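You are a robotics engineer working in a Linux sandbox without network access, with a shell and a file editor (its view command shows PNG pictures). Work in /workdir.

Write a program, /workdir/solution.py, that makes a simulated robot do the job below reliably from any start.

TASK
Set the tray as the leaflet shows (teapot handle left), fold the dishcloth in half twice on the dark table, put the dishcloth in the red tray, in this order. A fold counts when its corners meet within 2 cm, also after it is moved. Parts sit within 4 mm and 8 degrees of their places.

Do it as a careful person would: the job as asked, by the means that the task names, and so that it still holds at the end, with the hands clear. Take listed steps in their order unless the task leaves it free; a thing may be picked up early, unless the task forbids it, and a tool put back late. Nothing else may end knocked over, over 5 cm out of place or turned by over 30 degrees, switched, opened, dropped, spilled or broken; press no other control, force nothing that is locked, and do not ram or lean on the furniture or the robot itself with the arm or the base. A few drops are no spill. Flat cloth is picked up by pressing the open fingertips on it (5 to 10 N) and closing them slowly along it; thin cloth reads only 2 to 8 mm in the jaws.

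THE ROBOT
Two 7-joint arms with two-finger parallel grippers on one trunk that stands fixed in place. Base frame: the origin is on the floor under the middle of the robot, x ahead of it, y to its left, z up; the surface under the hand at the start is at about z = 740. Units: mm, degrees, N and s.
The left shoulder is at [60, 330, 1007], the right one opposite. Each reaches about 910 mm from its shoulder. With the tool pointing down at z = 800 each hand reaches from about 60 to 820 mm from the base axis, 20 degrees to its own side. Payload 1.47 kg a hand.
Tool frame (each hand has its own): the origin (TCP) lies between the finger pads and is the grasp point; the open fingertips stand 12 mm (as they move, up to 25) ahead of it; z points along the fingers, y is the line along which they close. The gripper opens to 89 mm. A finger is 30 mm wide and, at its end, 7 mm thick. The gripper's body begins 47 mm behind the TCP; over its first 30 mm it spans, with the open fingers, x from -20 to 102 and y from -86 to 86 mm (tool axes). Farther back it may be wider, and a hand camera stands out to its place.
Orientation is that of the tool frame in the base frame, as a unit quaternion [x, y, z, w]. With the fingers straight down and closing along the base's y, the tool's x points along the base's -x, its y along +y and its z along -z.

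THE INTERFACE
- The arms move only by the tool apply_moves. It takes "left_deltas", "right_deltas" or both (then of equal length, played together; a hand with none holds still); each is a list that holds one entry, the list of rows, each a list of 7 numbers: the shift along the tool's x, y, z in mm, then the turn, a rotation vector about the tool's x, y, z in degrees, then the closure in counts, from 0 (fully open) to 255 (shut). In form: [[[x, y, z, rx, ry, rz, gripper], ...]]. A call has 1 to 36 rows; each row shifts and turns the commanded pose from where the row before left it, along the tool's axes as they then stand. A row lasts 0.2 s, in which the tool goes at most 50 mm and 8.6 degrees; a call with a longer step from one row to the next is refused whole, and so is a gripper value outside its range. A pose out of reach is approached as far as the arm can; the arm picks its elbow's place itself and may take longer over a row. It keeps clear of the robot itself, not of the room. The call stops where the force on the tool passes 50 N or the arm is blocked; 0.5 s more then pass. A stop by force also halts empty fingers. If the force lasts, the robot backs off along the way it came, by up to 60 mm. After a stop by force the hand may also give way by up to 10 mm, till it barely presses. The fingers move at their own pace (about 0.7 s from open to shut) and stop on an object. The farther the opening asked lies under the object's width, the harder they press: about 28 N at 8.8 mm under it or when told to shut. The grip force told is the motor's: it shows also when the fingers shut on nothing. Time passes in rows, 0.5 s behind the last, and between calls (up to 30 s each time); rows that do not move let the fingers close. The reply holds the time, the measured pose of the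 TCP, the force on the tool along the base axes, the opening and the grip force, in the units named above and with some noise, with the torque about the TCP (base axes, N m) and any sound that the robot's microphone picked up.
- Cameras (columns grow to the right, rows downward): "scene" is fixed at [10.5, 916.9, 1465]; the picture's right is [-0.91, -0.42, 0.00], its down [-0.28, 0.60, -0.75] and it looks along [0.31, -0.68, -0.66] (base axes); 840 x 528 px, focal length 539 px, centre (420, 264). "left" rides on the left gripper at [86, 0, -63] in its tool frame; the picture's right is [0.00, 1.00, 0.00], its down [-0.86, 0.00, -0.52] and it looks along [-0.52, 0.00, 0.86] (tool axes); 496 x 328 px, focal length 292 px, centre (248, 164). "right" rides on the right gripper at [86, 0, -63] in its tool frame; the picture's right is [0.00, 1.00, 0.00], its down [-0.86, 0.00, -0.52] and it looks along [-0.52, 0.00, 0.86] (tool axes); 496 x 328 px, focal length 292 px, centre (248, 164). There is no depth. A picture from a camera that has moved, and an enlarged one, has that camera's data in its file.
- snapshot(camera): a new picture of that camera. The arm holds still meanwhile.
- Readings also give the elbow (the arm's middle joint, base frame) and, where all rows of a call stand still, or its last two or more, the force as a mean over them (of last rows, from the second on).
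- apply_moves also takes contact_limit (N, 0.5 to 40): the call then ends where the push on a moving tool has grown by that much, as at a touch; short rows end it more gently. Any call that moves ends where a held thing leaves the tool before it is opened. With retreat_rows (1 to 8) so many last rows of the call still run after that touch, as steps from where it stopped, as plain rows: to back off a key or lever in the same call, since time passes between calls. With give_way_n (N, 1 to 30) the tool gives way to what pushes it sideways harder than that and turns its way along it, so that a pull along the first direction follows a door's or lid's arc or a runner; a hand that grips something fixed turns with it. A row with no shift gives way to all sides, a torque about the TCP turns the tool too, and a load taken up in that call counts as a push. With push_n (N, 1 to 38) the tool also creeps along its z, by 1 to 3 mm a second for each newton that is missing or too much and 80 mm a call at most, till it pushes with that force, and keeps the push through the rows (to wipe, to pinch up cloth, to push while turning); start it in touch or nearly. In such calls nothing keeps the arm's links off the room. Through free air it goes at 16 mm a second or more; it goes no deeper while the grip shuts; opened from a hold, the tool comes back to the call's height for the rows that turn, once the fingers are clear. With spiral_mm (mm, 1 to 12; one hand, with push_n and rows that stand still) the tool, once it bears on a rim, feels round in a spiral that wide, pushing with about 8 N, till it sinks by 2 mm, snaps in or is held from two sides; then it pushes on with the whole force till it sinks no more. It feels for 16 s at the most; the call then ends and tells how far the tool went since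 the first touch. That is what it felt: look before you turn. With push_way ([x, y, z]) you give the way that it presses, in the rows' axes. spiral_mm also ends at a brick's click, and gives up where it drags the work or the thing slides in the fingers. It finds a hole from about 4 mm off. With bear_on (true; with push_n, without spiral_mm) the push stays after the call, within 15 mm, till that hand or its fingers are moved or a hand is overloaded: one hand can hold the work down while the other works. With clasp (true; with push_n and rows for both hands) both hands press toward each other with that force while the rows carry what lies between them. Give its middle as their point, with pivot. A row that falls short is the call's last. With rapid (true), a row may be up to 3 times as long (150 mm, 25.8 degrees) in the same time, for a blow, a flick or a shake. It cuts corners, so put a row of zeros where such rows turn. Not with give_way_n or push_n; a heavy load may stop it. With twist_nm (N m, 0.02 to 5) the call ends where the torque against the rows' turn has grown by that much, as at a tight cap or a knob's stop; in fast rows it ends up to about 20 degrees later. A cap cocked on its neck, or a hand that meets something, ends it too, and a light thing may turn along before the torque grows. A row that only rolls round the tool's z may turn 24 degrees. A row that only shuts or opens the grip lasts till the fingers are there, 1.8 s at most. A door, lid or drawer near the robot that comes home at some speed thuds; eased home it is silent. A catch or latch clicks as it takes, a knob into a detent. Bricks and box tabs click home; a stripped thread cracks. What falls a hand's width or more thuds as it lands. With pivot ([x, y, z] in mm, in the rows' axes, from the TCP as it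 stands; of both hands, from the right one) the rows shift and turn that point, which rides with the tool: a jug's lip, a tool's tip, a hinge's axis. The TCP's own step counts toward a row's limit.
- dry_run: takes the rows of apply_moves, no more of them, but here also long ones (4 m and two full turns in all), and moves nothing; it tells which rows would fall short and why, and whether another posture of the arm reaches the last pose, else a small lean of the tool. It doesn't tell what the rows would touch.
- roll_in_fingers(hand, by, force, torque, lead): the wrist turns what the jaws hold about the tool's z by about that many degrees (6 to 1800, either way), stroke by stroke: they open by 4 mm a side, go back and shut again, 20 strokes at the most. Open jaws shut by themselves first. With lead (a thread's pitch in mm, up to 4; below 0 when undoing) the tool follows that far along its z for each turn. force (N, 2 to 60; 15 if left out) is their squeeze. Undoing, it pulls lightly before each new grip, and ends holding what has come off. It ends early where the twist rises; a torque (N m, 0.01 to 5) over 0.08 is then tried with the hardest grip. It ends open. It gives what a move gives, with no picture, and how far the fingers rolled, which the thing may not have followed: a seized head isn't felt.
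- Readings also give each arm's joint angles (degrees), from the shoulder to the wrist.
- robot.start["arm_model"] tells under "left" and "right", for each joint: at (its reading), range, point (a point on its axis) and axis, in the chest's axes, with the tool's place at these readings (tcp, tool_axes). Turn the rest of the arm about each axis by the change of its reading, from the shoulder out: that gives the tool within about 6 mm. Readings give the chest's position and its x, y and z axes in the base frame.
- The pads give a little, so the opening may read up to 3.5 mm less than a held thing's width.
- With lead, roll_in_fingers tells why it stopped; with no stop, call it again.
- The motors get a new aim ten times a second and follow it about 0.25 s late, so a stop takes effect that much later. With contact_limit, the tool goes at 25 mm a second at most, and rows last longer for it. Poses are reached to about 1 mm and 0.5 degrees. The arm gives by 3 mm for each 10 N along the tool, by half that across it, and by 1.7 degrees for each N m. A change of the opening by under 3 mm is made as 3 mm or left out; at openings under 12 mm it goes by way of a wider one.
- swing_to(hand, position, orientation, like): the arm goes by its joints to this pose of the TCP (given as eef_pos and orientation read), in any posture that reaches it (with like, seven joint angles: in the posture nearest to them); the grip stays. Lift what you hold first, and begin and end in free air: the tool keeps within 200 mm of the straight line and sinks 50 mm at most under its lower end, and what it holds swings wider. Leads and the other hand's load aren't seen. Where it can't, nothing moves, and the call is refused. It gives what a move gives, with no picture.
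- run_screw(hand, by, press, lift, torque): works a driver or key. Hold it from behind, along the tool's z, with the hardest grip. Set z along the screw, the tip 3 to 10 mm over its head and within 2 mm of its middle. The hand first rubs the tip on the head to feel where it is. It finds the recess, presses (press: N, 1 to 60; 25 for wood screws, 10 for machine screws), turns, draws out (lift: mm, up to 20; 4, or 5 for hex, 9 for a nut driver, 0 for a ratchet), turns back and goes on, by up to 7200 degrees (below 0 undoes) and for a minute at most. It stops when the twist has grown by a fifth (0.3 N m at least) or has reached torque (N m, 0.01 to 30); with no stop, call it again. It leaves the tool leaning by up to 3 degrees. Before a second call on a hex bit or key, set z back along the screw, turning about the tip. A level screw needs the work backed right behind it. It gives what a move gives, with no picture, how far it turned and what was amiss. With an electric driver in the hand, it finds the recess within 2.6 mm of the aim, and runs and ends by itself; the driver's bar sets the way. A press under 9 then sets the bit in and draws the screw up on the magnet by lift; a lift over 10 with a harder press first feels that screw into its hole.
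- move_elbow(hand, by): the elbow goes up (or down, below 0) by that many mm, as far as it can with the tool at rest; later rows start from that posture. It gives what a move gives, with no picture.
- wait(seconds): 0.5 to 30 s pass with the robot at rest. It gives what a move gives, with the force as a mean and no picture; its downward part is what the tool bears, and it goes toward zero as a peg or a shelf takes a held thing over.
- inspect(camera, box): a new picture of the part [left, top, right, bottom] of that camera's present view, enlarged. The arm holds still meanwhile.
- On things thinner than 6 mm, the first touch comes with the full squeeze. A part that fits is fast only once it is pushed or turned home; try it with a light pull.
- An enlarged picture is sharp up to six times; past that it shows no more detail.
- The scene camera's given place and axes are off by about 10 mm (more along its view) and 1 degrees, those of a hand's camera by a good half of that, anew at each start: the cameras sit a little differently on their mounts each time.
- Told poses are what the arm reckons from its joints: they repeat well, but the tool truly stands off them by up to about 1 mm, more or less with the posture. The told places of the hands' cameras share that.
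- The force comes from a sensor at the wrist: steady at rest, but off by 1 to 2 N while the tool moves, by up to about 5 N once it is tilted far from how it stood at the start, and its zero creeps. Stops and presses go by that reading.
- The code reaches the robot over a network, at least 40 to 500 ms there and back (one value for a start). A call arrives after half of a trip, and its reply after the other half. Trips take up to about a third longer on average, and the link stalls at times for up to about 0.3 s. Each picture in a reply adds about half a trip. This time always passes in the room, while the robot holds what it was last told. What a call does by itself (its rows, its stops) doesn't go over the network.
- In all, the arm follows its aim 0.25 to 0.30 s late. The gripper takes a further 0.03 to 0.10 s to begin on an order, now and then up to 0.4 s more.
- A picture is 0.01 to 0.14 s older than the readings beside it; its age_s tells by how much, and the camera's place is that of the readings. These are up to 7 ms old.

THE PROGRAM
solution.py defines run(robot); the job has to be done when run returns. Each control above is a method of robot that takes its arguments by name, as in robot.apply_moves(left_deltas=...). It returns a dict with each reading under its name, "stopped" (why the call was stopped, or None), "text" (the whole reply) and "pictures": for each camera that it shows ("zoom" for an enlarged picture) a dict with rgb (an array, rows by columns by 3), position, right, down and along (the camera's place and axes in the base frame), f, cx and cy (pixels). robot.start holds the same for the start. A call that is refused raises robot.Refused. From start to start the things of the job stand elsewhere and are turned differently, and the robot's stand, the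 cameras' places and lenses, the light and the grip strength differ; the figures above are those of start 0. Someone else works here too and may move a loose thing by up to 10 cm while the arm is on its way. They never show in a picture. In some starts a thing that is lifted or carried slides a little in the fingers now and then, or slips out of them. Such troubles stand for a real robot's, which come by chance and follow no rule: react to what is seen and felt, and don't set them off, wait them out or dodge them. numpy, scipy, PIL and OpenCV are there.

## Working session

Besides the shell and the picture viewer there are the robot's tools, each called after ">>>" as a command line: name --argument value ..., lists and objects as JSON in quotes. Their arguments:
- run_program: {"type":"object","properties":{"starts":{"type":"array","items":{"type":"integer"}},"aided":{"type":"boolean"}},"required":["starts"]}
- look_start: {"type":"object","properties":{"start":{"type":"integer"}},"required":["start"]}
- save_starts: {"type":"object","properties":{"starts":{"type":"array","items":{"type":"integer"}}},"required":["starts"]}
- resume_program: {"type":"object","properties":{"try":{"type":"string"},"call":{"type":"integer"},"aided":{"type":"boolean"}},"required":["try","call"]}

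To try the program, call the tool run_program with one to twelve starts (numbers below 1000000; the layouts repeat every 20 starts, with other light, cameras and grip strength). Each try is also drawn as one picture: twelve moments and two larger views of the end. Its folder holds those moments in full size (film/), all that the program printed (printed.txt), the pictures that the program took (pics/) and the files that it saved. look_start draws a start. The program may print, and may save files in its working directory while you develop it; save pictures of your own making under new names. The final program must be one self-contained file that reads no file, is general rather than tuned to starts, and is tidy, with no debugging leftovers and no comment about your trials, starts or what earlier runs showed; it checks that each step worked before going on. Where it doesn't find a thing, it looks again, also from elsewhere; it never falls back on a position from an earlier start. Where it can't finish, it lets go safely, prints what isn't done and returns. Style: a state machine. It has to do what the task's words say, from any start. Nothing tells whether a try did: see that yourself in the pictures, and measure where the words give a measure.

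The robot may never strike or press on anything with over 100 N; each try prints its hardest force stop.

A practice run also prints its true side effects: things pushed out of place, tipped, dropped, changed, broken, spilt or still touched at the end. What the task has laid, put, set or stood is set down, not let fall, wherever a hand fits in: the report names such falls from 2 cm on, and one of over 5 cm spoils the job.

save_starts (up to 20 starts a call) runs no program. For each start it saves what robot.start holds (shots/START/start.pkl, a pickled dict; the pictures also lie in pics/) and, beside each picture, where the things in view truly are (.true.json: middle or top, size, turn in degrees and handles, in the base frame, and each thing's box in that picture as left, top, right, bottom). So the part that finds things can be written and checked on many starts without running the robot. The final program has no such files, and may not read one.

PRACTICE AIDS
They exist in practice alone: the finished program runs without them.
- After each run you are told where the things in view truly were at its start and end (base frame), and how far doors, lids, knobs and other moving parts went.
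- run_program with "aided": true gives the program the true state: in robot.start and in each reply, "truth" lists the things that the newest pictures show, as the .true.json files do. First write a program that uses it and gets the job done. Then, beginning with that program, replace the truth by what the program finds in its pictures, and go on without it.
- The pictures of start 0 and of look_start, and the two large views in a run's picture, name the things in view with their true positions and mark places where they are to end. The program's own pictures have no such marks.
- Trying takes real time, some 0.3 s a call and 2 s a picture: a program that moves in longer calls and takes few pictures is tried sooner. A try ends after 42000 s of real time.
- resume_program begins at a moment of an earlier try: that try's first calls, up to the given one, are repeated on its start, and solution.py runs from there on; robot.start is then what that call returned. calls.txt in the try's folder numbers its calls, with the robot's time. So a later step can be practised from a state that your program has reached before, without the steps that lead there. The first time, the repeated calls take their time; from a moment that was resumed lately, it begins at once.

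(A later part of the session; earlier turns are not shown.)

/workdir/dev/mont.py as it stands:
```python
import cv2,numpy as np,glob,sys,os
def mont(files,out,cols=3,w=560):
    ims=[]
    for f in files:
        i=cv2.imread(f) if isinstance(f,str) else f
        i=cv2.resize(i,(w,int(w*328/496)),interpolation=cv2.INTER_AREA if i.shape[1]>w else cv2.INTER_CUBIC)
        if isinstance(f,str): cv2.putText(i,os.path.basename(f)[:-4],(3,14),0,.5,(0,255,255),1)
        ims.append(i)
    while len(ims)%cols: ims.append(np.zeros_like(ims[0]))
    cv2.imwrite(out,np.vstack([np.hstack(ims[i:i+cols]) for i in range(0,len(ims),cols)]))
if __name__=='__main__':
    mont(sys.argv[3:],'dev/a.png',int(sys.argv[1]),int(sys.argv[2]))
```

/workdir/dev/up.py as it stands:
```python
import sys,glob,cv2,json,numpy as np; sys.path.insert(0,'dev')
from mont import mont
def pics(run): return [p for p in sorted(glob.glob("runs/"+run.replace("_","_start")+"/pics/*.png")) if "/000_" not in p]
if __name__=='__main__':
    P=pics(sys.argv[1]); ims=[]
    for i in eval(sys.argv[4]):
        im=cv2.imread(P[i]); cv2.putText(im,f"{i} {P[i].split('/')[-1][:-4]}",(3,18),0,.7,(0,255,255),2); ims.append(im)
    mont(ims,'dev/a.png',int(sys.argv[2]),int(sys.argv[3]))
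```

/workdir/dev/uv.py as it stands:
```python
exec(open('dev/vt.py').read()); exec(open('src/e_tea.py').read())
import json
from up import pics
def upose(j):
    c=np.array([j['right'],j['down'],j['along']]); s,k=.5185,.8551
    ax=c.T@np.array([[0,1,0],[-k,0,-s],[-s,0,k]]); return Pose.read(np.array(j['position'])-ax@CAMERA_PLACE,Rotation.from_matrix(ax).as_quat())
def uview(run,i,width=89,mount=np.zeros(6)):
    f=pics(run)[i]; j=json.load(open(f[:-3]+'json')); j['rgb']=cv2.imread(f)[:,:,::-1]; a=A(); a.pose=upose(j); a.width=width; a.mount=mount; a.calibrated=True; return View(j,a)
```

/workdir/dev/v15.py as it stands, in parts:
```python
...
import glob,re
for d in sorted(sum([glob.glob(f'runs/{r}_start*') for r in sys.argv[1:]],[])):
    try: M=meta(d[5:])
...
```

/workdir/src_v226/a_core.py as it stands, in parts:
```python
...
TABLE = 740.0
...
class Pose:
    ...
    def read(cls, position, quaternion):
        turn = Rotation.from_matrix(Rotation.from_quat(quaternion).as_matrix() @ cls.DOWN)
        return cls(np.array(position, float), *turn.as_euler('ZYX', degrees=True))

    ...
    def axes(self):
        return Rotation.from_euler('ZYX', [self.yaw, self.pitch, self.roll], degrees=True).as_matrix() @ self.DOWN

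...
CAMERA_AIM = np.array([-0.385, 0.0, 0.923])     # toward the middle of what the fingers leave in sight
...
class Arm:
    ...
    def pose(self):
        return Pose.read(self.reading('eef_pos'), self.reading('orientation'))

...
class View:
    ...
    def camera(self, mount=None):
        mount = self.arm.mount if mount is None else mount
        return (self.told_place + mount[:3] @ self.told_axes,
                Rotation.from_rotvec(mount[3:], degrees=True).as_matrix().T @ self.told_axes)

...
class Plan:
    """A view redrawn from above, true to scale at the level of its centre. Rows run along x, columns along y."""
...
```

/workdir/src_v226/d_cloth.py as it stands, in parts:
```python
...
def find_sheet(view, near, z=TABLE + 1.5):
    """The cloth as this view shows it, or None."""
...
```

>>> run_program --starts '[1500,1501,1503,1505,1507,1508,1510,1513,1514,1516,1518,1519]'

```text
start 1500: the program ran to its end; ended at 797 s after 398 calls; force stops 0; side effects: none; picture: runs/228_start1500/film.png
truly, at the start (base frame, mm): clay teapot middle [306.0, 307.0, 772.0], turned 4.0 degrees; tea strainer middle [249.0, 138.0, 758.0], turned 90.0 degrees; teapot lid middle [247.0, 55.0, 756.0], turned 78.0 degrees; green tea caddy middle [328.0, 168.0, 775.0], turned 87.0 degrees; caddy lid middle [338.0, 66.0, 750.0], turned 70.0 degrees; tasting cup middle [541.0, 437.0, 765.0], turned 134.0 degrees; tasting cup middle [255.0, 472.0, 765.0], turned -59.0 degrees; tasting cup middle [371.0, 447.0, 765.0], turned 74.0 degrees; tasting cup middle [432.0, 537.0, 765.0], turned -119.0 degrees; dishcloth middle [378.0, -133.0, 741.0], its own corners [[205.0, 13.0, 741.0], [200.0, -261.0, 741.0], [543.0, -273.0, 741.0], [548.0, 1.0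, 742.0]], 100% lying open; dark table top [530.0, 0.0, 740.0], turned -90.0 degrees; towel basket top [400.0, -400.0, 745.0], turned -90.0 degrees; bamboo tea tray middle [485.0, 225.0, 748.0], turned -90.0 degrees
truly, at the end (base frame, mm): clay teapot middle [530.0, 273.0, 780.0], turned -175.0 degrees; tea strainer middle [520.0, 245.0, 796.0], turned 98.0 degrees; teapot lid middle [520.0, 246.0, 823.0], turned 138.0 degrees; green tea caddy middle [526.0, 138.0, 783.0], turned 77.0 degrees; caddy lid middle [526.0, 138.0, 814.0], turned 81.0 degrees; tasting cup middle [433.0, 194.0, 773.0], turned 26.0 degrees; tasting cup middle [432.0, 258.0, 773.0], turned 30.0 degrees; tasting cup middle [433.0, 130.0, 773.0], turned 24.0 degrees; tasting cup middle [432.0, 321.0, 773.0], turned -99.0 degrees; dishcloth middle [403.0, -401.0, 749.0], its own corners [[319.0, -330.0, 748.0], [325.0, -333.0, 754.0], [327.0, -343.0, 756.0], [328.0, -336.0, 746.0]], 27% lying open; dark table top [530.0, 0.0, 740.0], turned -90.0 degrees; towel basket top [400.0, -400.0, 745.0], turned -90.0 degrees; red tray middle [400.0, -400.0, 755.0], turned -90.0 degrees; bamboo tea tray middle [485.0, 225.0, 748.0], turned -90.0 degrees
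carry: a move did not get through (stopped in row 11 (left hand): the held thing left the tool; the commanded pose is now the measured one)
roll_back: the teapot had to be rolled back onto its foot
Done.

start 1501: the program ran to its end; ended at 688 s after 332 calls; force stops 0; side effects: none; picture: runs/228_start1501/film.png
truly, at the start (base frame, mm): clay teapot middle [367.0, 294.0, 772.0], turned 1.0 degrees; tea strainer middle [361.0, 162.0, 758.0], turned 104.0 degrees; teapot lid middle [327.0, 77.0, 756.0], turned 90.0 degrees; green tea caddy middle [452.0, 164.0, 775.0], turned 94.0 degrees; caddy lid middle [431.0, 60.0, 750.0], turned 97.0 degrees; tasting cup middle [380.0, 542.0, 765.0], turned 46.0 degrees; tasting cup middle [772.0, 397.0, 765.0], turned 54.0 degrees; tasting cup middle [527.0, 416.0, 765.0], turned 47.0 degrees; tasting cup middle [376.0, 451.0, 765.0], turned -14.0 degrees; dishcloth middle [466.0, -130.0, 741.0], its own corners [[286.0, 7.0, 741.0], [295.0, -266.0, 741.0], [638.0, -261.0, 741.0], [629.0, 12.0, 742.0]], 100% lying open; dark table top [630.0, 0.0, 740.0], turned -90.0 degrees; bamboo tea tray middle [585.0, 225.0, 748.0], turned -90.0 degrees; red tray middle [500.0, -400.0, 755.0], turned -90.0 degrees; tea tray leaflet middle [824.0, 121.0, 873.0], turned -94.0 degrees
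truly, at the end (base frame, mm): clay teapot middle [632.0, 271.0, 780.0], turned 179.0 degrees; teapot lid middle [620.0, 246.0, 823.0], turned 121.0 degrees; green tea caddy middle [625.0, 137.0, 783.0], turned 74.0 degrees; caddy lid middle [626.0, 137.0, 814.0], turned 116.0 degrees; tasting cup middle [533.0, 322.0, 773.0], turned 106.0 degrees; tasting cup middle [534.0, 257.0, 773.0], turned 54.0 degrees; tasting cup middle [534.0, 194.0, 773.0], turned -145.0 degrees; dishcloth middle [497.0, -402.0, 749.0], its own corners [[411.0, -332.0, 748.0], [418.0, -336.0, 752.0], [418.0, -344.0, 752.0], [421.0, -338.0, 746.0]], 27% lying open; towel basket top [500.0, -400.0, 745.0], turned -90.0 degrees; red tray middle [500.0, -400.0, 755.0], turned -90.0 degrees; bamboo tea tray middle [585.0, 225.0, 748.0], turned -90.0 degrees
Done.

start 1503: the program ran to its end; ended at 831 s after 426 calls; force stops 0; side effects: none; picture: runs/228_start1503/film.png
truly, at the start (base frame, mm): clay teapot middle [343.0, 243.0, 772.0], turned 0.0 degrees; tea strainer middle [280.0, 108.0, 758.0], turned 87.0 degrees; teapot lid middle [292.0, 17.0, 756.0], turned 76.0 degrees; green tea caddy middle [379.0, 102.0, 775.0], turned -90.0 degrees; caddy lid middle [397.0, 19.0, 750.0], turned 89.0 degrees; tasting cup middle [561.0, 428.0, 765.0], turned 93.0 degrees; tasting cup middle [354.0, 486.0, 765.0], turned -78.0 degrees; tasting cup middle [367.0, 405.0, 765.0], turned -51.0 degrees; tasting cup middle [637.0, 383.0, 765.0], turned -152.0 degrees; dishcloth middle [498.0, -190.0, 741.0], its own corners [[325.0, -43.0, 741.0], [320.0, -317.0, 741.0], [663.0, -329.0, 741.0], [668.0, -55.0, 742.0]], 100% lying open; dark table top [580.0, -50.0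, 740.0], turned -90.0 degrees; bamboo tea tray middle [535.0, 175.0, 748.0], turned -90.0 degrees; tea tray leaflet middle [799.0, 195.0, 873.0], turned -89.0 degrees; red tray middle [450.0, -450.0, 755.0], turned -90.0 degrees
truly, at the end (base frame, mm): clay teapot middle [584.0, 220.0, 780.0], turned 174.0 degrees; green tea caddy middle [576.0, 86.0, 783.0], turned -91.0 degrees; tasting cup middle [482.0, 206.0, 773.0], turned -150.0 degrees; tasting cup middle [483.0, 271.0, 773.0], turned -18.0 degrees; tasting cup middle [483.0, 142.0, 773.0], turned 137.0 degrees; tasting cup middle [484.0, 79.0, 773.0], turned 129.0 degrees; dishcloth middle [450.0, -450.0, 750.0], its own corners [[362.0, -387.0, 748.0], [370.0, -385.0, 752.0], [374.0, -395.0, 754.0], [370.0, -393.0, 746.0]], 27% lying open; towel basket top [450.0, -450.0, 745.0], turned -90.0 degrees; red tray middle [450.0, -450.0, 755.0], turned -90.0 degrees; bamboo tea tray middle [535.0, 175.0, 748.0], turned -90.0 degrees; red end cap middle [450.0, 735.0, 753.0], turned 90.0 degrees; orange offer flag middle [530.0, 750.0, 773.0], turned -90.0 degrees
carry: a move did not get through (stopped in row 12 (left hand): the held thing left the tool; the commanded pose is now the measured one)
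park: the cup had to be stood on a free spot
take_stack: the fingers did not get all plies of the folded dishcloth
Done.

start 1505: the program ran to its end; ended at 942 s after 454 calls; force stops 0; side effects: none; picture: runs/228_start1505/film.png
truly, at the start (base frame, mm): clay teapot middle [386.0, 216.0, 772.0], turned -7.0 degrees; tea strainer middle [338.0, 55.0, 758.0], turned 78.0 degrees; teapot lid middle [352.0, -30.0, 756.0], turned 93.0 degrees; green tea caddy middle [577.0, -61.0, 775.0], turned 97.0 degrees; caddy lid middle [438.0, 27.0, 750.0], turned 71.0 degrees; tasting cup middle [504.0, 313.0, 765.0], turned 44.0 degrees; tasting cup middle [345.0, 348.0, 765.0], turned 137.0 degrees; tasting cup middle [607.0, 304.0, 765.0], turned -170.0 degrees; tasting cup middle [635.0, 379.0, 765.0], turned -80.0 degrees; dishcloth middle [478.0, -239.0, 741.0], its own corners [[303.0, -96.0, 741.0], [302.0, -369.0, 741.0], [645.0, -376.0, 741.0], [646.0, -103.0, 742.0]], 100% lying open; dark table top [630.0, -100.0, 740.0], turned -90.0 degrees; towel basket top [500.0, -500.0, 745.0], turned -90.0 degrees; bamboo tea tray middle [585.0, 125.0, 748.0], turned -90.0 degrees; red tray middle [500.0, -500.0, 755.0], turned -90.0 degrees; tea tray leaflet middle [850.0, 78.0, 873.0], turned -89.0 degrees
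truly, at the end (base frame, mm): clay teapot middle [632.0, 172.0, 780.0], turned -180.0 degrees; green tea caddy middle [626.0, 37.0, 783.0], turned 97.0 degrees; caddy lid middle [626.0, 37.0, 814.0], turned 6.0 degrees; tasting cup middle [533.0, 94.0, 773.0], turned -55.0 degrees; tasting cup middle [533.0, 221.0, 773.0], turned -133.0 degrees; tasting cup middle [532.0, 30.0, 773.0], turned 106.0 degrees; tasting cup middle [534.0, 158.0, 773.0], turned -129.0 degrees; dishcloth middle [499.0, -502.0, 749.0], its own corners [[414.0, -432.0, 748.0], [421.0, -435.0, 752.0], [421.0, -442.0, 752.0], [424.0, -438.0, 746.0]], 28% lying open; dark table top [630.0, -100.0, 740.0], turned -90.0 degrees; red tray middle [500.0, -500.0, 755.0], turned -90.0 degrees; red end cap middle [500.0, 685.0, 753.0], turned 90.0 degrees; orange offer flag middle [580.0, 700.0, 773.0], turned -90.0 degrees; bamboo tea tray middle [585.0, 125.0, 748.0], turned -90.0 degrees
grip: the caddy lid does not stand where it was sought
carry: a move did not get through (stopped in row 14 (left hand): the held thing left the tool; the commanded pose is now the measured one)
park: the caddy lid had to be stood on a free spot
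Done.

start 1507: the program ran to its end; ended at 593 s after 315 calls; force stops 0; side effects: none; picture: runs/228_start1507/film.png
truly, at the start (base frame, mm): clay teapot middle [389.0, 343.0, 772.0], turned -6.0 degrees; tea strainer middle [338.0, 209.0, 758.0], turned 98.0 degrees; teapot lid middle [331.0, 126.0, 756.0], turned 94.0 degrees; green tea caddy middle [435.0, 199.0, 775.0], turned 83.0 degrees; caddy lid middle [452.0, 122.0, 750.0], turned 83.0 degrees; tasting cup middle [645.0, 489.0, 765.0], turned 62.0 degrees; tasting cup middle [624.0, 588.0, 765.0], turned 146.0 degrees; tasting cup middle [429.0, 483.0, 765.0], turned -67.0 degrees; tasting cup middle [451.0, 575.0, 765.0], turned -150.0 degrees; dishcloth middle [532.0, -86.0, 741.0], its own corners [[365.0, 67.0, 741.0], [349.0, -206.0, 741.0], [691.0, -232.0, 741.0], [707.0, 41.0, 742.0]], 100% lying open; dark table top [630.0, 50.0, 740.0], turned -90.0 degrees; towel basket top [500.0, -350.0, 745.0], turned -90.0 degrees; bamboo tea tray middle [585.0, 275.0, 748.0], turned -90.0 degrees; red tray middle [500.0, -350.0, 755.0], turned -90.0 degrees
truly, at the end (base frame, mm): clay teapot middle [631.0, 322.0, 780.0], turned -180.0 degrees; teapot lid middle [619.0, 296.0, 823.0], turned -165.0 degrees; green tea caddy middle [626.0, 187.0, 783.0], turned 64.0 degrees; caddy lid middle [626.0, 187.0, 814.0], turned 83.0 degrees; tasting cup middle [532.0, 243.0, 773.0], turned -88.0 degrees; tasting cup middle [533.0, 372.0, 773.0], turned -144.0 degrees; tasting cup middle [533.0, 179.0, 773.0], turned -103.0 degrees; tasting cup middle [533.0, 308.0, 773.0], turned -50.0 degrees; dishcloth middle [501.0, -351.0, 749.0], its own corners [[413.0, -280.0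, 748.0], [428.0, -280.0, 754.0], [421.0, -295.0, 753.0], [420.0, -291.0, 746.0]], 28% lying open; dark table top [630.0, 50.0, 740.0], turned -90.0 degrees; towel basket top [500.0, -350.0, 745.0], turned -90.0 degrees; red tray middle [500.0, -350.0, 755.0], turned -90.0 degrees; bamboo tea tray middle [585.0, 275.0, 748.0], turned -90.0 degrees
Done.

start 1508: the program ran to its end; ended at 690 s after 300 calls; force stops 0; side effects: none; picture: runs/228_start1508/film.png
truly, at the start (base frame, mm): clay teapot middle [324.0, 327.0, 772.0], turned -3.0 degrees; tea strainer middle [302.0, 192.0, 758.0], turned 75.0 degrees; teapot lid middle [299.0, 106.0, 756.0], turned 96.0 degrees; green tea caddy middle [401.0, 210.0, 775.0], turned 91.0 degrees; caddy lid middle [417.0, 93.0, 750.0], turned -84.0 degrees; tasting cup middle [323.0, 465.0, 765.0], turned 72.0 degrees; tasting cup middle [492.0, 542.0, 765.0], turned -27.0 degrees; tasting cup middle [629.0, 555.0, 765.0], turned 134.0 degrees; tasting cup middle [429.0, 456.0, 765.0], turned -8.0 degrees; dishcloth middle [425.0, -88.0, 741.0], its own corners [[251.0, 57.0, 741.0], [248.0, -217.0, 741.0], [591.0, -227.0, 741.0], [594.0, 47.0, 742.0]], 100% lying open; dark table top [580.0, 50.0, 740.0], turned -90.0 degrees; towel basket top [450.0, -350.0, 745.0], turned -90.0 degrees; bamboo tea tray middle [535.0, 275.0, 748.0], turned -90.0 degrees; tea tray leaflet middle [762.0, 263.0, 873.0], turned -84.0 degrees; red tray middle [450.0, -350.0, 755.0], turned -90.0 degrees
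truly, at the end (base frame, mm): clay teapot middle [580.0, 322.0, 780.0], turned -175.0 degrees; teapot lid middle [571.0, 294.0, 823.0], turned 136.0 degrees; green tea caddy middle [575.0, 187.0, 783.0], turned 70.0 degrees; caddy lid middle [575.0, 187.0, 814.0], turned -114.0 degrees; tasting cup middle [483.0, 243.0, 773.0], turned -57.0 degrees; tasting cup middle [483.0, 308.0, 773.0], turned -107.0 degrees; tasting cup middle [483.0, 370.0, 773.0], turned -75.0 degrees; tasting cup middle [482.0, 179.0, 773.0], turned -48.0 degrees; dishcloth middle [455.0, -352.0, 749.0], its own corners [[375.0, -282.0, 748.0], [375.0, -285.0, 752.0], [375.0, -295.0, 752.0], [383.0, -287.0, 746.0]], 27% lying open; dark table top [580.0, 50.0, 740.0], turned -90.0 degrees; towel basket top [450.0, -350.0, 745.0], turned -90.0 degrees; red tray middle [450.0, -350.0, 755.0], turned -90.0 degrees; bamboo tea tray middle [535.0, 275.0, 748.0], turned -90.0 degrees; tea tray leaflet middle [762.0, 263.0, 873.0], turned -84.0 degrees
Done.

start 1510: the program ran to its end; ended at 550 s after 303 calls; force stops 0; side effects: none; picture: runs/228_start1510/film.png
truly, at the start (base frame, mm): clay teapot middle [274.0, 381.0, 772.0], turned -10.0 degrees; tea strainer middle [231.0, 251.0, 758.0], turned 99.0 degrees; teapot lid middle [244.0, 170.0, 756.0], turned 87.0 degrees; green tea caddy middle [549.0, 506.0, 775.0], turned -78.0 degrees; caddy lid middle [341.0, 224.0, 750.0], turned 95.0 degrees; tasting cup middle [314.0, 514.0, 765.0], turned -79.0 degrees; tasting cup middle [650.0, 605.0, 765.0], turned -61.0 degrees; tasting cup middle [459.0, 543.0, 765.0], turned 46.0 degrees; tasting cup middle [344.0, 623.0, 765.0], turned 60.0 degrees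; dishcloth middle [428.0, -33.0, 741.0], its own corners [[243.0, 98.0, 741.0], [261.0, -175.0, 741.0], [604.0, -158.0, 741.0], [586.0, 115.0, 742.0]], 100% lying open; dark table top [530.0, 100.0, 740.0], turned -90.0 degrees; towel basket top [400.0, -300.0, 745.0], turned -90.0 degrees; bamboo tea tray middle [485.0, 325.0, 748.0], turned -90.0 degrees; red tray middle [400.0, -300.0, 755.0], turned -90.0 degrees; tea tray leaflet middle [721.0, 326.0, 873.0], turned -96.0 degrees
truly, at the end (base frame, mm): clay teapot middle [530.0, 372.0, 780.0], turned -176.0 degrees; teapot lid middle [520.0, 345.0, 823.0], turned 128.0 degrees; green tea caddy middle [526.0, 237.0, 783.0], turned -133.0 degrees; caddy lid middle [526.0, 237.0, 814.0], turned 104.0 degrees; tasting cup middle [433.0, 229.0, 773.0], turned -140.0 degrees; tasting cup middle [433.0, 422.0, 773.0], turned -32.0 degrees; tasting cup middle [433.0, 294.0, 773.0], turned -75.0 degrees; tasting cup middle [433.0, 357.0, 773.0], turned -40.0 degrees; dishcloth middle [402.0, -304.0, 749.0], its own corners [[319.0, -233.0, 748.0], [326.0, -234.0, 755.0], [327.0, -243.0, 755.0], [326.0, -239.0, 746.0]], 28% lying open; dark table top [530.0, 100.0, 740.0], turned -90.0 degrees; towel basket top [400.0, -300.0, 745.0], turned -90.0 degrees; bamboo tea tray middle [485.0, 325.0, 748.0], turned -90.0 degrees; red tray middle [400.0, -300.0, 755.0], turned -90.0 degrees; tea tray leaflet middle [721.0, 326.0, 873.0], turned -96.0 degrees
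Done.

start 1513: the program ran to its end; ended at 676 s after 315 calls; force stops 0; side effects: none; picture: runs/228_start1513/film.png
truly, at the start (base frame, mm): clay teapot middle [390.0, 189.0, 772.0], turned 8.0 degrees; tea strainer middle [340.0, 51.0, 758.0], turned 86.0 degrees; teapot lid middle [352.0, -31.0, 756.0], turned 77.0 degrees; green tea caddy middle [459.0, 329.0, 775.0], turned 45.0 degrees; caddy lid middle [443.0, -57.0, 750.0], turned 99.0 degrees; tasting cup middle [448.0, 44.0, 765.0], turned -40.0 degrees; tasting cup middle [720.0, 437.0, 765.0], turned 57.0 degrees; tasting cup middle [565.0, 303.0, 765.0], turned 85.0 degrees; tasting cup middle [360.0, 340.0, 765.0], turned -176.0 degrees; dishcloth middle [511.0, -225.0, 741.0], its own corners [[339.0, -79.0, 741.0], [333.0, -352.0, 741.0], [676.0, -365.0, 741.0], [681.0, -92.0, 742.0]], 100% lying open; dark table top [630.0, -100.0, 740.0], turned -90.0 degrees; bamboo tea tray middle [585.0, 125.0, 748.0], turned -90.0 degrees; red tray middle [500.0, -500.0, 755.0], turned -90.0 degrees; tea tray leaflet middle [807.0, 31.0, 873.0], turned -84.0 degrees
truly, at the end (base frame, mm): clay teapot middle [631.0, 171.0, 780.0], turned 179.0 degrees; teapot lid middle [620.0, 145.0, 823.0], turned 107.0 degrees; green tea caddy middle [626.0, 37.0, 783.0], turned -5.0 degrees; caddy lid middle [626.0, 37.0, 814.0], turned 129.0 degrees; tasting cup middle [534.0, 29.0, 773.0], turned -31.0 degrees; tasting cup middle [533.0, 221.0, 773.0], turned 136.0 degrees; tasting cup middle [533.0, 92.0, 773.0], turned -15.0 degrees; tasting cup middle [533.0, 157.0, 773.0], turned 134.0 degrees; dishcloth middle [504.0, -503.0, 749.0], its own corners [[420.0, -431.0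, 748.0], [427.0, -435.0, 752.0], [431.0, -444.0, 754.0], [427.0, -437.0, 746.0]], 28% lying open; dark table top [630.0, -100.0, 740.0], turned -90.0 degrees; red tray middle [500.0, -500.0, 755.0], turned -90.0 degrees; red end cap middle [500.0, 685.0, 753.0], turned 90.0 degrees; orange offer flag middle [580.0, 700.0, 773.0], turned -90.0 degrees; red end cap middle [500.0, 740.0, 753.0], turned 90.0 degrees; bamboo tea tray middle [585.0, 125.0, 748.0], turned -90.0 degrees
Done.

start 1514: the program ran to its end; ended at 786 s after 404 calls; force stops 0; side effects: none; picture: runs/228_start1514/film.png
truly, at the start (base frame, mm): clay teapot middle [271.0, 303.0, 772.0], turned 4.0 degrees; tea strainer middle [247.0, 175.0, 758.0], turned 94.0 degrees; teapot lid middle [251.0, 65.0, 756.0], turned 104.0 degrees; green tea caddy middle [336.0, 170.0, 775.0], turned 93.0 degrees; tasting cup middle [304.0, 457.0, 765.0], turned 5.0 degrees; tasting cup middle [396.0, 458.0, 765.0], turned 99.0 degrees; tasting cup middle [493.0, 534.0, 765.0], turned 172.0 degrees; tasting cup middle [624.0, 448.0, 765.0], turned 69.0 degrees; dishcloth middle [389.0, -141.0, 741.0], its own corners [[216.0, 5.0, 741.0], [211.0, -268.0, 741.0], [554.0, -279.0, 741.0], [559.0, -6.0, 742.0]], 100% lying open; dark table top [530.0, 0.0, 740.0], turned -90.0 degrees; towel basket top [400.0, -400.0, 745.0], turned -90.0 degrees; bamboo tea tray middle [485.0, 225.0, 748.0], turned -90.0 degrees; tea tray leaflet middle [719.0, 121.0, 873.0], turned -100.0 degrees; red tray middle [400.0, -400.0, 755.0], turned -90.0 degrees
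truly, at the end (base frame, mm): clay teapot middle [532.0, 272.0, 780.0], turned -180.0 degrees; tea strainer middle [520.0, 245.0, 796.0], turned 125.0 degrees; teapot lid middle [520.0, 245.0, 823.0], turned -157.0 degrees; green tea caddy middle [525.0, 137.0, 783.0], turned 83.0 degrees; caddy lid middle [526.0, 137.0, 814.0], turned 69.0 degrees; tasting cup middle [433.0, 193.0, 773.0], turned -125.0 degrees; tasting cup middle [432.0, 129.0, 773.0], turned 47.0 degrees; tasting cup middle [433.0, 320.0, 773.0], turned -128.0 degrees; tasting cup middle [433.0, 257.0, 773.0], turned -157.0 degrees; dishcloth middle [398.0, -402.0, 749.0], its own corners [[311.0, -335.0, 748.0], [320.0, -338.0, 752.0], [319.0, -349.0, 751.0], [320.0, -341.0, 746.0]], 28% lying open; dark table top [530.0, 0.0, 740.0], turned -90.0 degrees; towel basket top [400.0, -400.0, 745.0], turned -90.0 degrees; red tray middle [400.0, -400.0, 755.0], turned -90.0 degrees; bamboo tea tray middle [485.0, 225.0, 748.0], turned -90.0 degrees
check: the teapot does not sit in its place
grip: the teapot lid does not stand where it was sought
carry: a move did not get through (stopped in row 5 (left hand): the held thing left the tool; the commanded pose is now the measured one)
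Done.

start 1516: the program ran to its end; ended at 657 s after 335 calls; force stops 0; side effects: none; picture: runs/228_start1516/film.png
truly, at the start (base frame, mm): clay teapot middle [411.0, 280.0, 772.0], turned -1.0 degrees; tea strainer middle [344.0, 159.0, 758.0], turned 100.0 degrees; teapot lid middle [352.0, 78.0, 756.0], turned 87.0 degrees; green tea caddy middle [447.0, 143.0, 775.0], turned 93.0 degrees; caddy lid middle [433.0, 55.0, 750.0], turned 81.0 degrees; tasting cup middle [353.0, 433.0, 765.0], turned 66.0 degrees; tasting cup middle [582.0, 520.0, 765.0], turned -10.0 degrees; tasting cup middle [582.0, 414.0, 765.0], turned -98.0 degrees; tasting cup middle [445.0, 468.0, 765.0], turned -119.0 degrees; dishcloth middle [528.0, -133.0, 741.0], its own corners [[346.0, 1.0, 741.0], [359.0, -272.0, 741.0], [702.0, -261.0, 741.0], [689.0, 12.0, 742.0]], 100% lying open; dark table top [630.0, 0.0, 740.0], turned -90.0 degrees; towel basket top [500.0, -400.0, 745.0], turned -90.0 degrees; bamboo tea tray middle [585.0, 225.0, 748.0], turned -90.0 degrees; red tray middle [500.0, -400.0, 755.0], turned -90.0 degrees
truly, at the end (base frame, mm): clay teapot middle [631.0, 272.0, 780.0], turned 179.0 degrees; tea strainer middle [619.0, 245.0, 796.0], turned 119.0 degrees; teapot lid middle [620.0, 246.0, 823.0], turned -173.0 degrees; green tea caddy middle [626.0, 137.0, 783.0], turned 83.0 degrees; caddy lid middle [626.0, 137.0, 814.0], turned 102.0 degrees; tasting cup middle [533.0, 194.0, 773.0], turned -73.0 degrees; tasting cup middle [533.0, 256.0, 773.0], turned 100.0 degrees; tasting cup middle [533.0, 129.0, 773.0], turned -128.0 degrees; tasting cup middle [533.0, 321.0, 773.0], turned -61.0 degrees; dishcloth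 middle [498.0, -396.0, 749.0], its own corners [[411.0, -327.0, 748.0], [417.0, -329.0, 755.0], [420.0, -338.0, 756.0], [421.0, -333.0, 746.0]], 26% lying open; towel basket top [500.0, -400.0, 745.0], turned -90.0 degrees; red tray middle [500.0, -400.0, 755.0], turned -90.0 degrees; bamboo tea tray middle [585.0, 225.0, 748.0], turned -90.0 degrees
grip: the cup does not stand where it was sought
Done.

start 1518: the program ran to its end; ended at 554 s after 296 calls; force stops 0; side effects: none; picture: runs/228_start1518/film.png
truly, at the start (base frame, mm): clay teapot middle [393.0, 223.0, 772.0], turned -93.0 degrees; tea strainer middle [355.0, 73.0, 758.0], turned 76.0 degrees; teapot lid middle [366.0, -45.0, 756.0], turned 94.0 degrees; green tea caddy middle [455.0, 119.0, 775.0], turned 0.0 degrees; caddy lid middle [442.0, -32.0, 750.0], turned 90.0 degrees; tasting cup middle [500.0, 327.0, 765.0], turned 2.0 degrees; tasting cup middle [337.0, 438.0, 765.0], turned -24.0 degrees; tasting cup middle [567.0, 440.0, 765.0], turned 68.0 degrees; tasting cup middle [484.0, 415.0, 765.0], turned -104.0 degrees; dishcloth middle [469.0, -234.0, 741.0], its own corners [[301.0, -83.0, 741.0], [287.0, -356.0, 741.0], [630.0, -379.0, 741.0], [643.0, -105.0, 742.0]], 100% lying open; dark table top [630.0, -100.0, 740.0], turned -90.0 degrees; towel basket top [500.0, -500.0, 745.0], turned -90.0 degrees; bamboo tea tray middle [585.0, 125.0, 748.0], turned -90.0 degrees; red tray middle [500.0, -500.0, 755.0], turned -90.0 degrees; tea tray leaflet middle [824.0, 104.0, 873.0], turned -81.0 degrees
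truly, at the end (base frame, mm): clay teapot middle [631.0, 172.0, 780.0], turned -179.0 degrees; teapot lid middle [619.0, 145.0, 823.0], turned 124.0 degrees; green tea caddy middle [626.0, 37.0, 783.0], turned -9.0 degrees; caddy lid middle [626.0, 37.0, 814.0], turned 92.0 degrees; tasting cup middle [533.0, 29.0, 773.0], turned -38.0 degrees; tasting cup middle [533.0, 221.0, 773.0], turned 57.0 degrees; tasting cup middle [533.0, 157.0, 773.0], turned 8.0 degrees; tasting cup middle [533.0, 93.0, 773.0], turned 147.0 degrees; dishcloth middle [499.0, -501.0, 749.0], its own corners [[415.0, -432.0, 748.0], [419.0, -437.0, 752.0], [419.0, -445.0, 756.0], [422.0, -438.0, 746.0]], 28% lying open; dark table top [630.0, -100.0, 740.0], turned -90.0 degrees; towel basket top [500.0, -500.0, 745.0], turned -90.0 degrees; red tray middle [500.0, -500.0, 755.0], turned -90.0 degrees; bamboo tea tray middle [585.0, 125.0, 748.0], turned -90.0 degrees
Done.

start 1519: the program ran to its end; ended at 545 s after 314 calls; force stops 0; side effects: none; picture: runs/228_start1519/film.png
truly, at the start (base frame, mm): clay teapot middle [387.0, 286.0, 772.0], turned 165.0 degrees; tea strainer middle [362.0, 157.0, 758.0], turned 91.0 degrees; teapot lid middle [331.0, 69.0, 756.0], turned 98.0 degrees; green tea caddy middle [448.0, 158.0, 775.0], turned 94.0 degrees; caddy lid middle [415.0, 41.0, 750.0], turned -2.0 degrees; tasting cup middle [335.0, 411.0, 765.0], turned 88.0 degrees; tasting cup middle [352.0, 527.0, 765.0], turned -109.0 degrees; tasting cup middle [557.0, 455.0, 765.0], turned -63.0 degrees; tasting cup middle [702.0, 424.0, 765.0], turned -118.0 degrees; dishcloth middle [489.0, -125.0, 741.0], its own corners [[316.0, 20.0, 741.0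], [311.0, -253.0, 741.0], [654.0, -264.0, 741.0], [659.0, 9.0, 742.0]], 100% lying open; dark table top [630.0, 0.0, 740.0], turned -90.0 degrees; towel basket top [500.0, -400.0, 745.0], turned -90.0 degrees; bamboo tea tray middle [585.0, 225.0, 748.0], turned -90.0 degrees; red tray middle [500.0, -400.0, 755.0], turned -90.0 degrees
truly, at the end (base frame, mm): clay teapot middle [632.0, 272.0, 780.0], turned -179.0 degrees; green tea caddy middle [626.0, 137.0, 783.0], turned 72.0 degrees; caddy lid middle [626.0, 137.0, 814.0], turned 16.0 degrees; tasting cup middle [533.0, 257.0, 773.0], turned 18.0 degrees; tasting cup middle [532.0, 321.0, 773.0], turned -49.0 degrees; tasting cup middle [533.0, 129.0, 773.0], turned -94.0 degrees; tasting cup middle [533.0, 192.0, 773.0], turned 62.0 degrees; dishcloth middle [501.0, -404.0, 749.0], its own corners [[417.0, -333.0, 748.0], [421.0, -336.0, 755.0], [423.0, -345.0, 755.0], [425.0, -341.0, 746.0]], 28% lying open; towel basket top [500.0, -400.0, 745.0], turned -90.0 degrees; red tray middle [500.0, -400.0, 755.0], turned -90.0 degrees; bamboo tea tray middle [585.0, 225.0, 748.0], turned -90.0 degrees
Done.
```

```bash
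cd /workdir && cp -r src src_v228 && cat dev/fin.py && python3 dev/fin.py 228_1501 228_1503 228_1505 228_1519
```

```text
exec(open('dev/uv.py').read())
from mont import mont
ims=[]
for r in sys.argv[1:]:
    P=pics(r); f=next(i for i,p in enumerate(P) if 'right' in p)
    for i,box in ((f-3,(20,20,330,230)),(len(P)-1,(100,0,410,250))):
        im=cv2.imread(P[i])[box[1]:box[3],box[0]:box[2]]; im=cv2.resize(im,(450,330)); cv2.putText(im,r,(3,18),0,.7,(0,255,255),2); ims.append(im)
mont(ims,'dev/a.png',4,450)
```

View /workdir/dev/a.png

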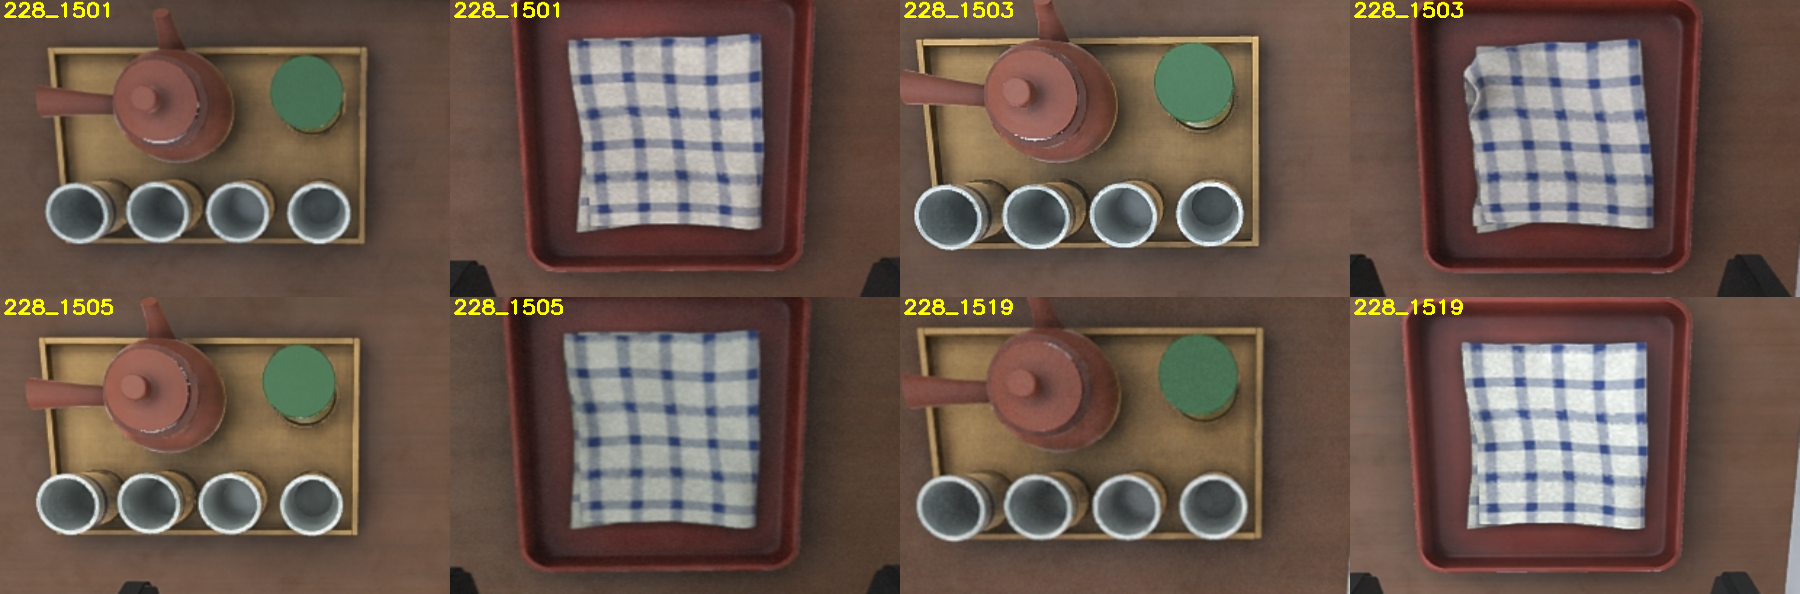

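```bash
cd /workdir && cat > dev/v33.py <<'E'
exec(open('dev/uv.py').read())
from mont import mont
run=sys.argv[1]; P=pics(run); ims=[]
for i in eval(sys.argv[2]):
    v=uview(run,i); p,ax=v.camera(); d=v.pose.axes@CAMERA_AIM; t=p+d*(TABLE+10-p[2])/d[2]
    s=find_sheet(v,t,TABLE+10)
    c=s.centre if s else t
    pl=Plan(v,c,110,.5); im=np.ascontiguousarray(pl.rgb[::-1,::-1,::-1].astype(np.uint8))
    cv2.line(im,(10,430),(50,430),(0,255,255),2); cv2.putText(im,f"{i%len(P)} {P[i][-9:-4]} bar=20mm",(3,18),0,.6,(0,255,255),2); ims.append(im)
mont(ims,'dev/a.png',4,440)
E
python3 dev/v33.py 228_1503 "range(-11,0)"
```

```text
(no output)
```

View /workdir/dev/a.png

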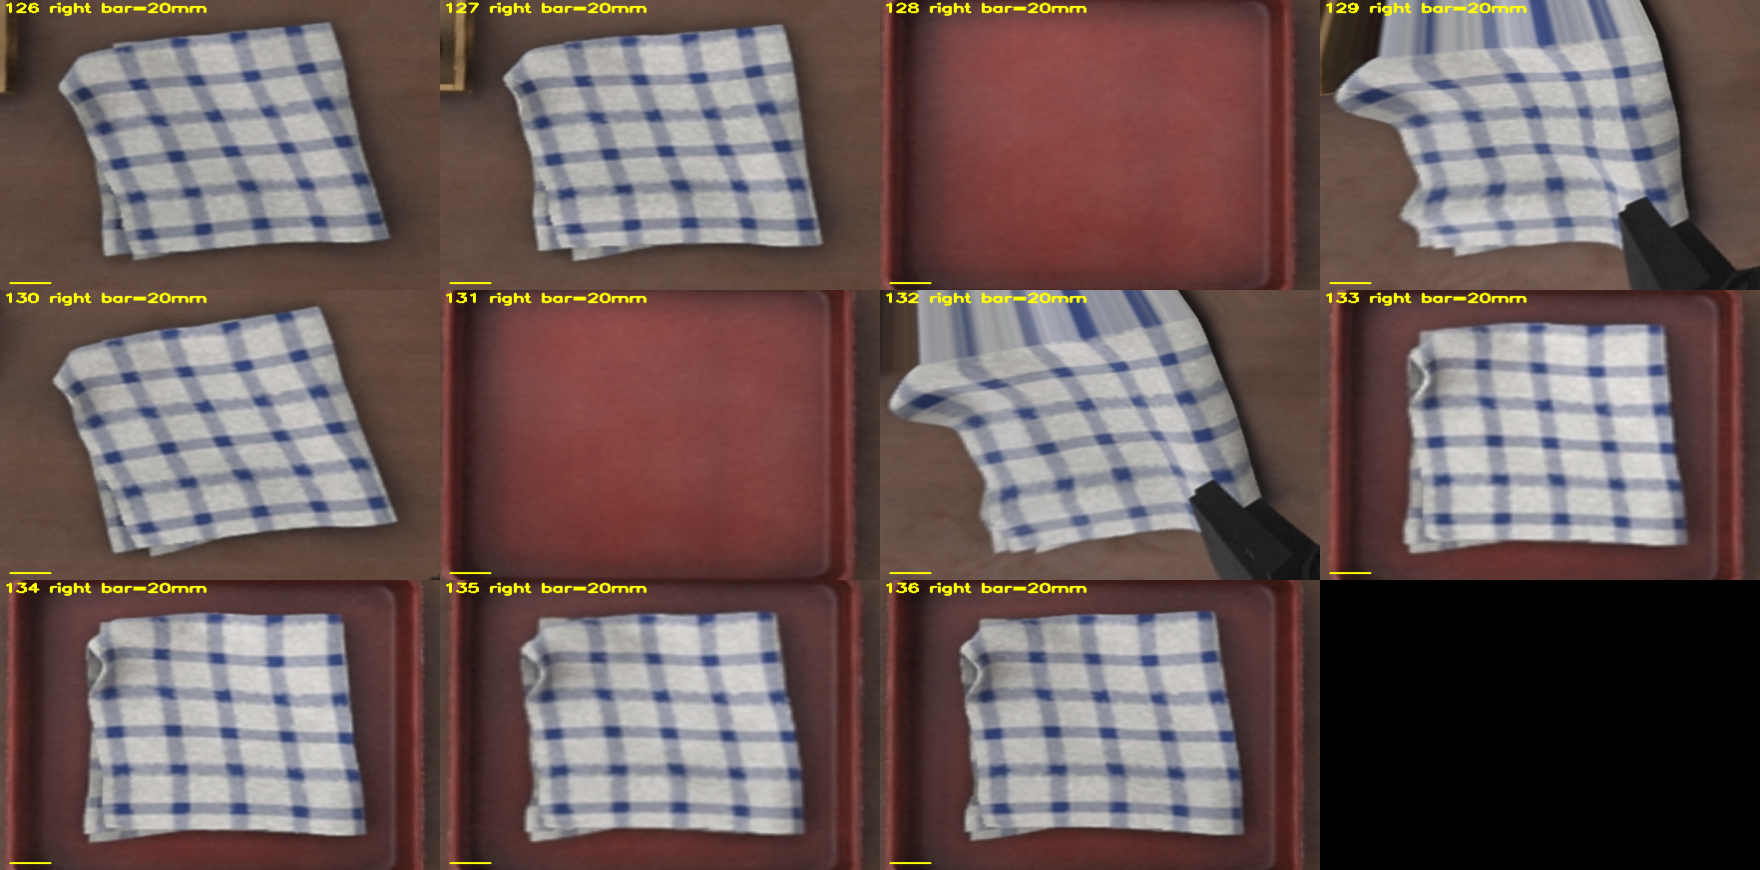

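```bash
cd /workdir && cat > dev/v34.py <<'E'
exec(open('dev/uv.py').read())
import glob
ims=[]
for d in sum((sorted(glob.glob(f'runs/{r}_start*')) for r in sys.argv[1:]),[]):
    run=d[5:].replace('_start','_'); P=pics(run)
    if 'right' not in P[-1]: continue
    v=uview(run,-1); p,ax=v.camera(); dd=v.pose.axes@CAMERA_AIM; t=p+dd*(TABLE+10-p[2])/dd[2]
    s=find_sheet(v,t,TABLE+10); c=s.centre if s else t
    pl=Plan(v,c,100,.9); im=np.ascontiguousarray(pl.rgb[::-1,::-1,::-1].astype(np.uint8))[:220,20:200].copy()
    cv2.putText(im,run,(3,14),0,.5,(0,255,255),2); ims.append(im)
while len(ims)%8: ims.append(ims[0]*0)
cv2.imwrite('dev/a.png',np.vstack([np.hstack(ims[k:k+8]) for k in range(0,len(ims),8)]))
E
python3 dev/v34.py 226 228
```

```text
(no output)
```

View /workdir/dev/a.png

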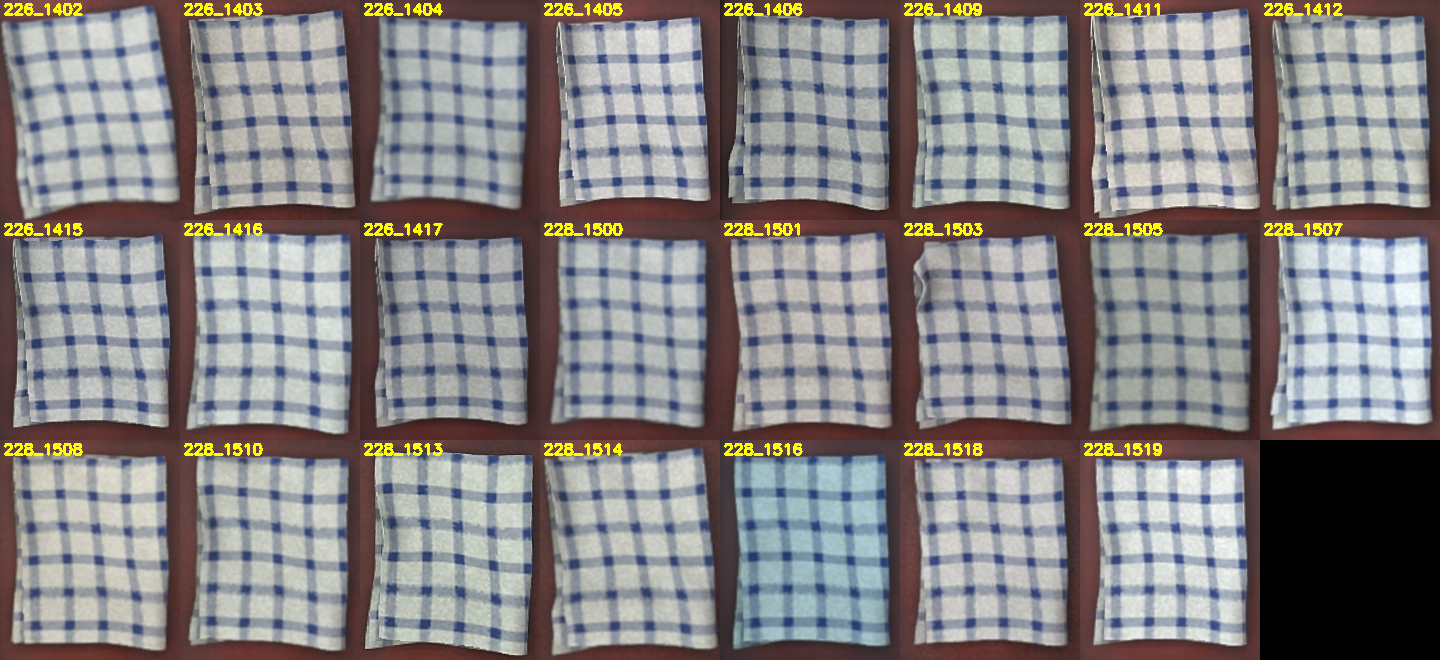

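```bash
cd /workdir && ls runs | sed 's/_start.*//' | uniq -c | awk '$1>=8 && $2>150 {printf "%s(%s) ",$2,$1}'; python3 dev/up.py 228_1503 4 440 "range(114,126)"
```

```text
163(12) 165(12) 166(12) 175(12) 181(12) 183(12) 184(12) 226(12) 228(12) 
```

View /workdir/dev/a.png

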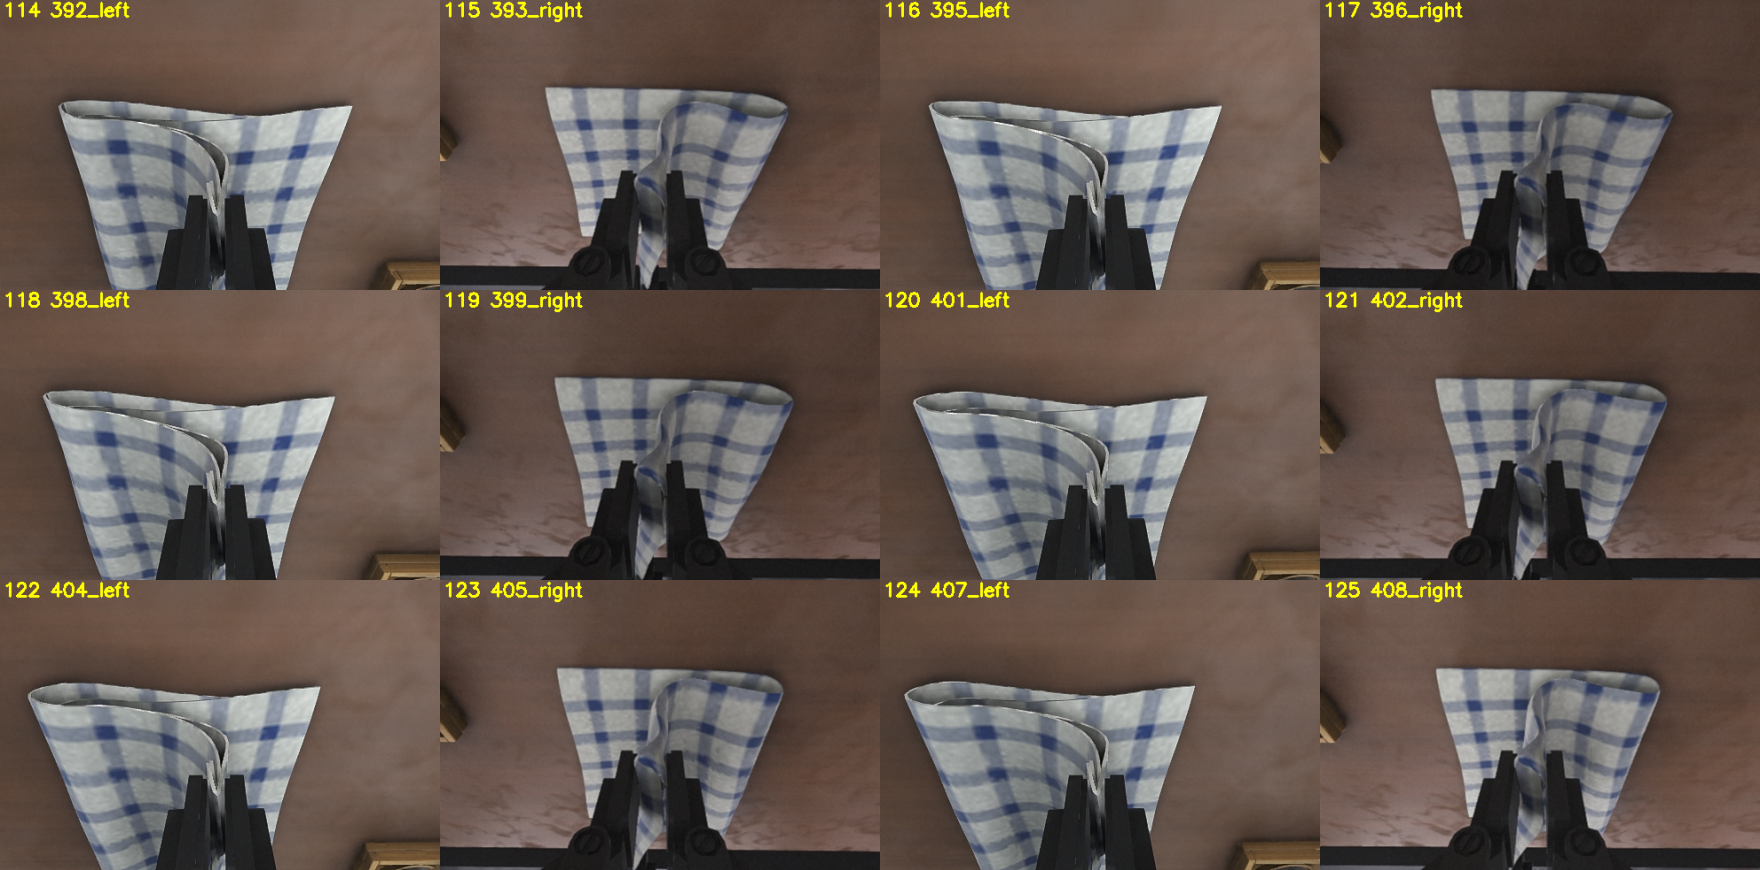

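```bash
cd /workdir && sed -i 's/Plan(v,c,100,.9)/Plan(v,c,100,1.25)/; s/\[:220,20:200\]/[:160,12:148]/; s/%8/%12/; s/k:k+8/k:k+12/; s/len(ims),8)/len(ims),12)/' dev/v34.py && python3 dev/v34.py 175 181 183 184
```

```text
(no output)
```

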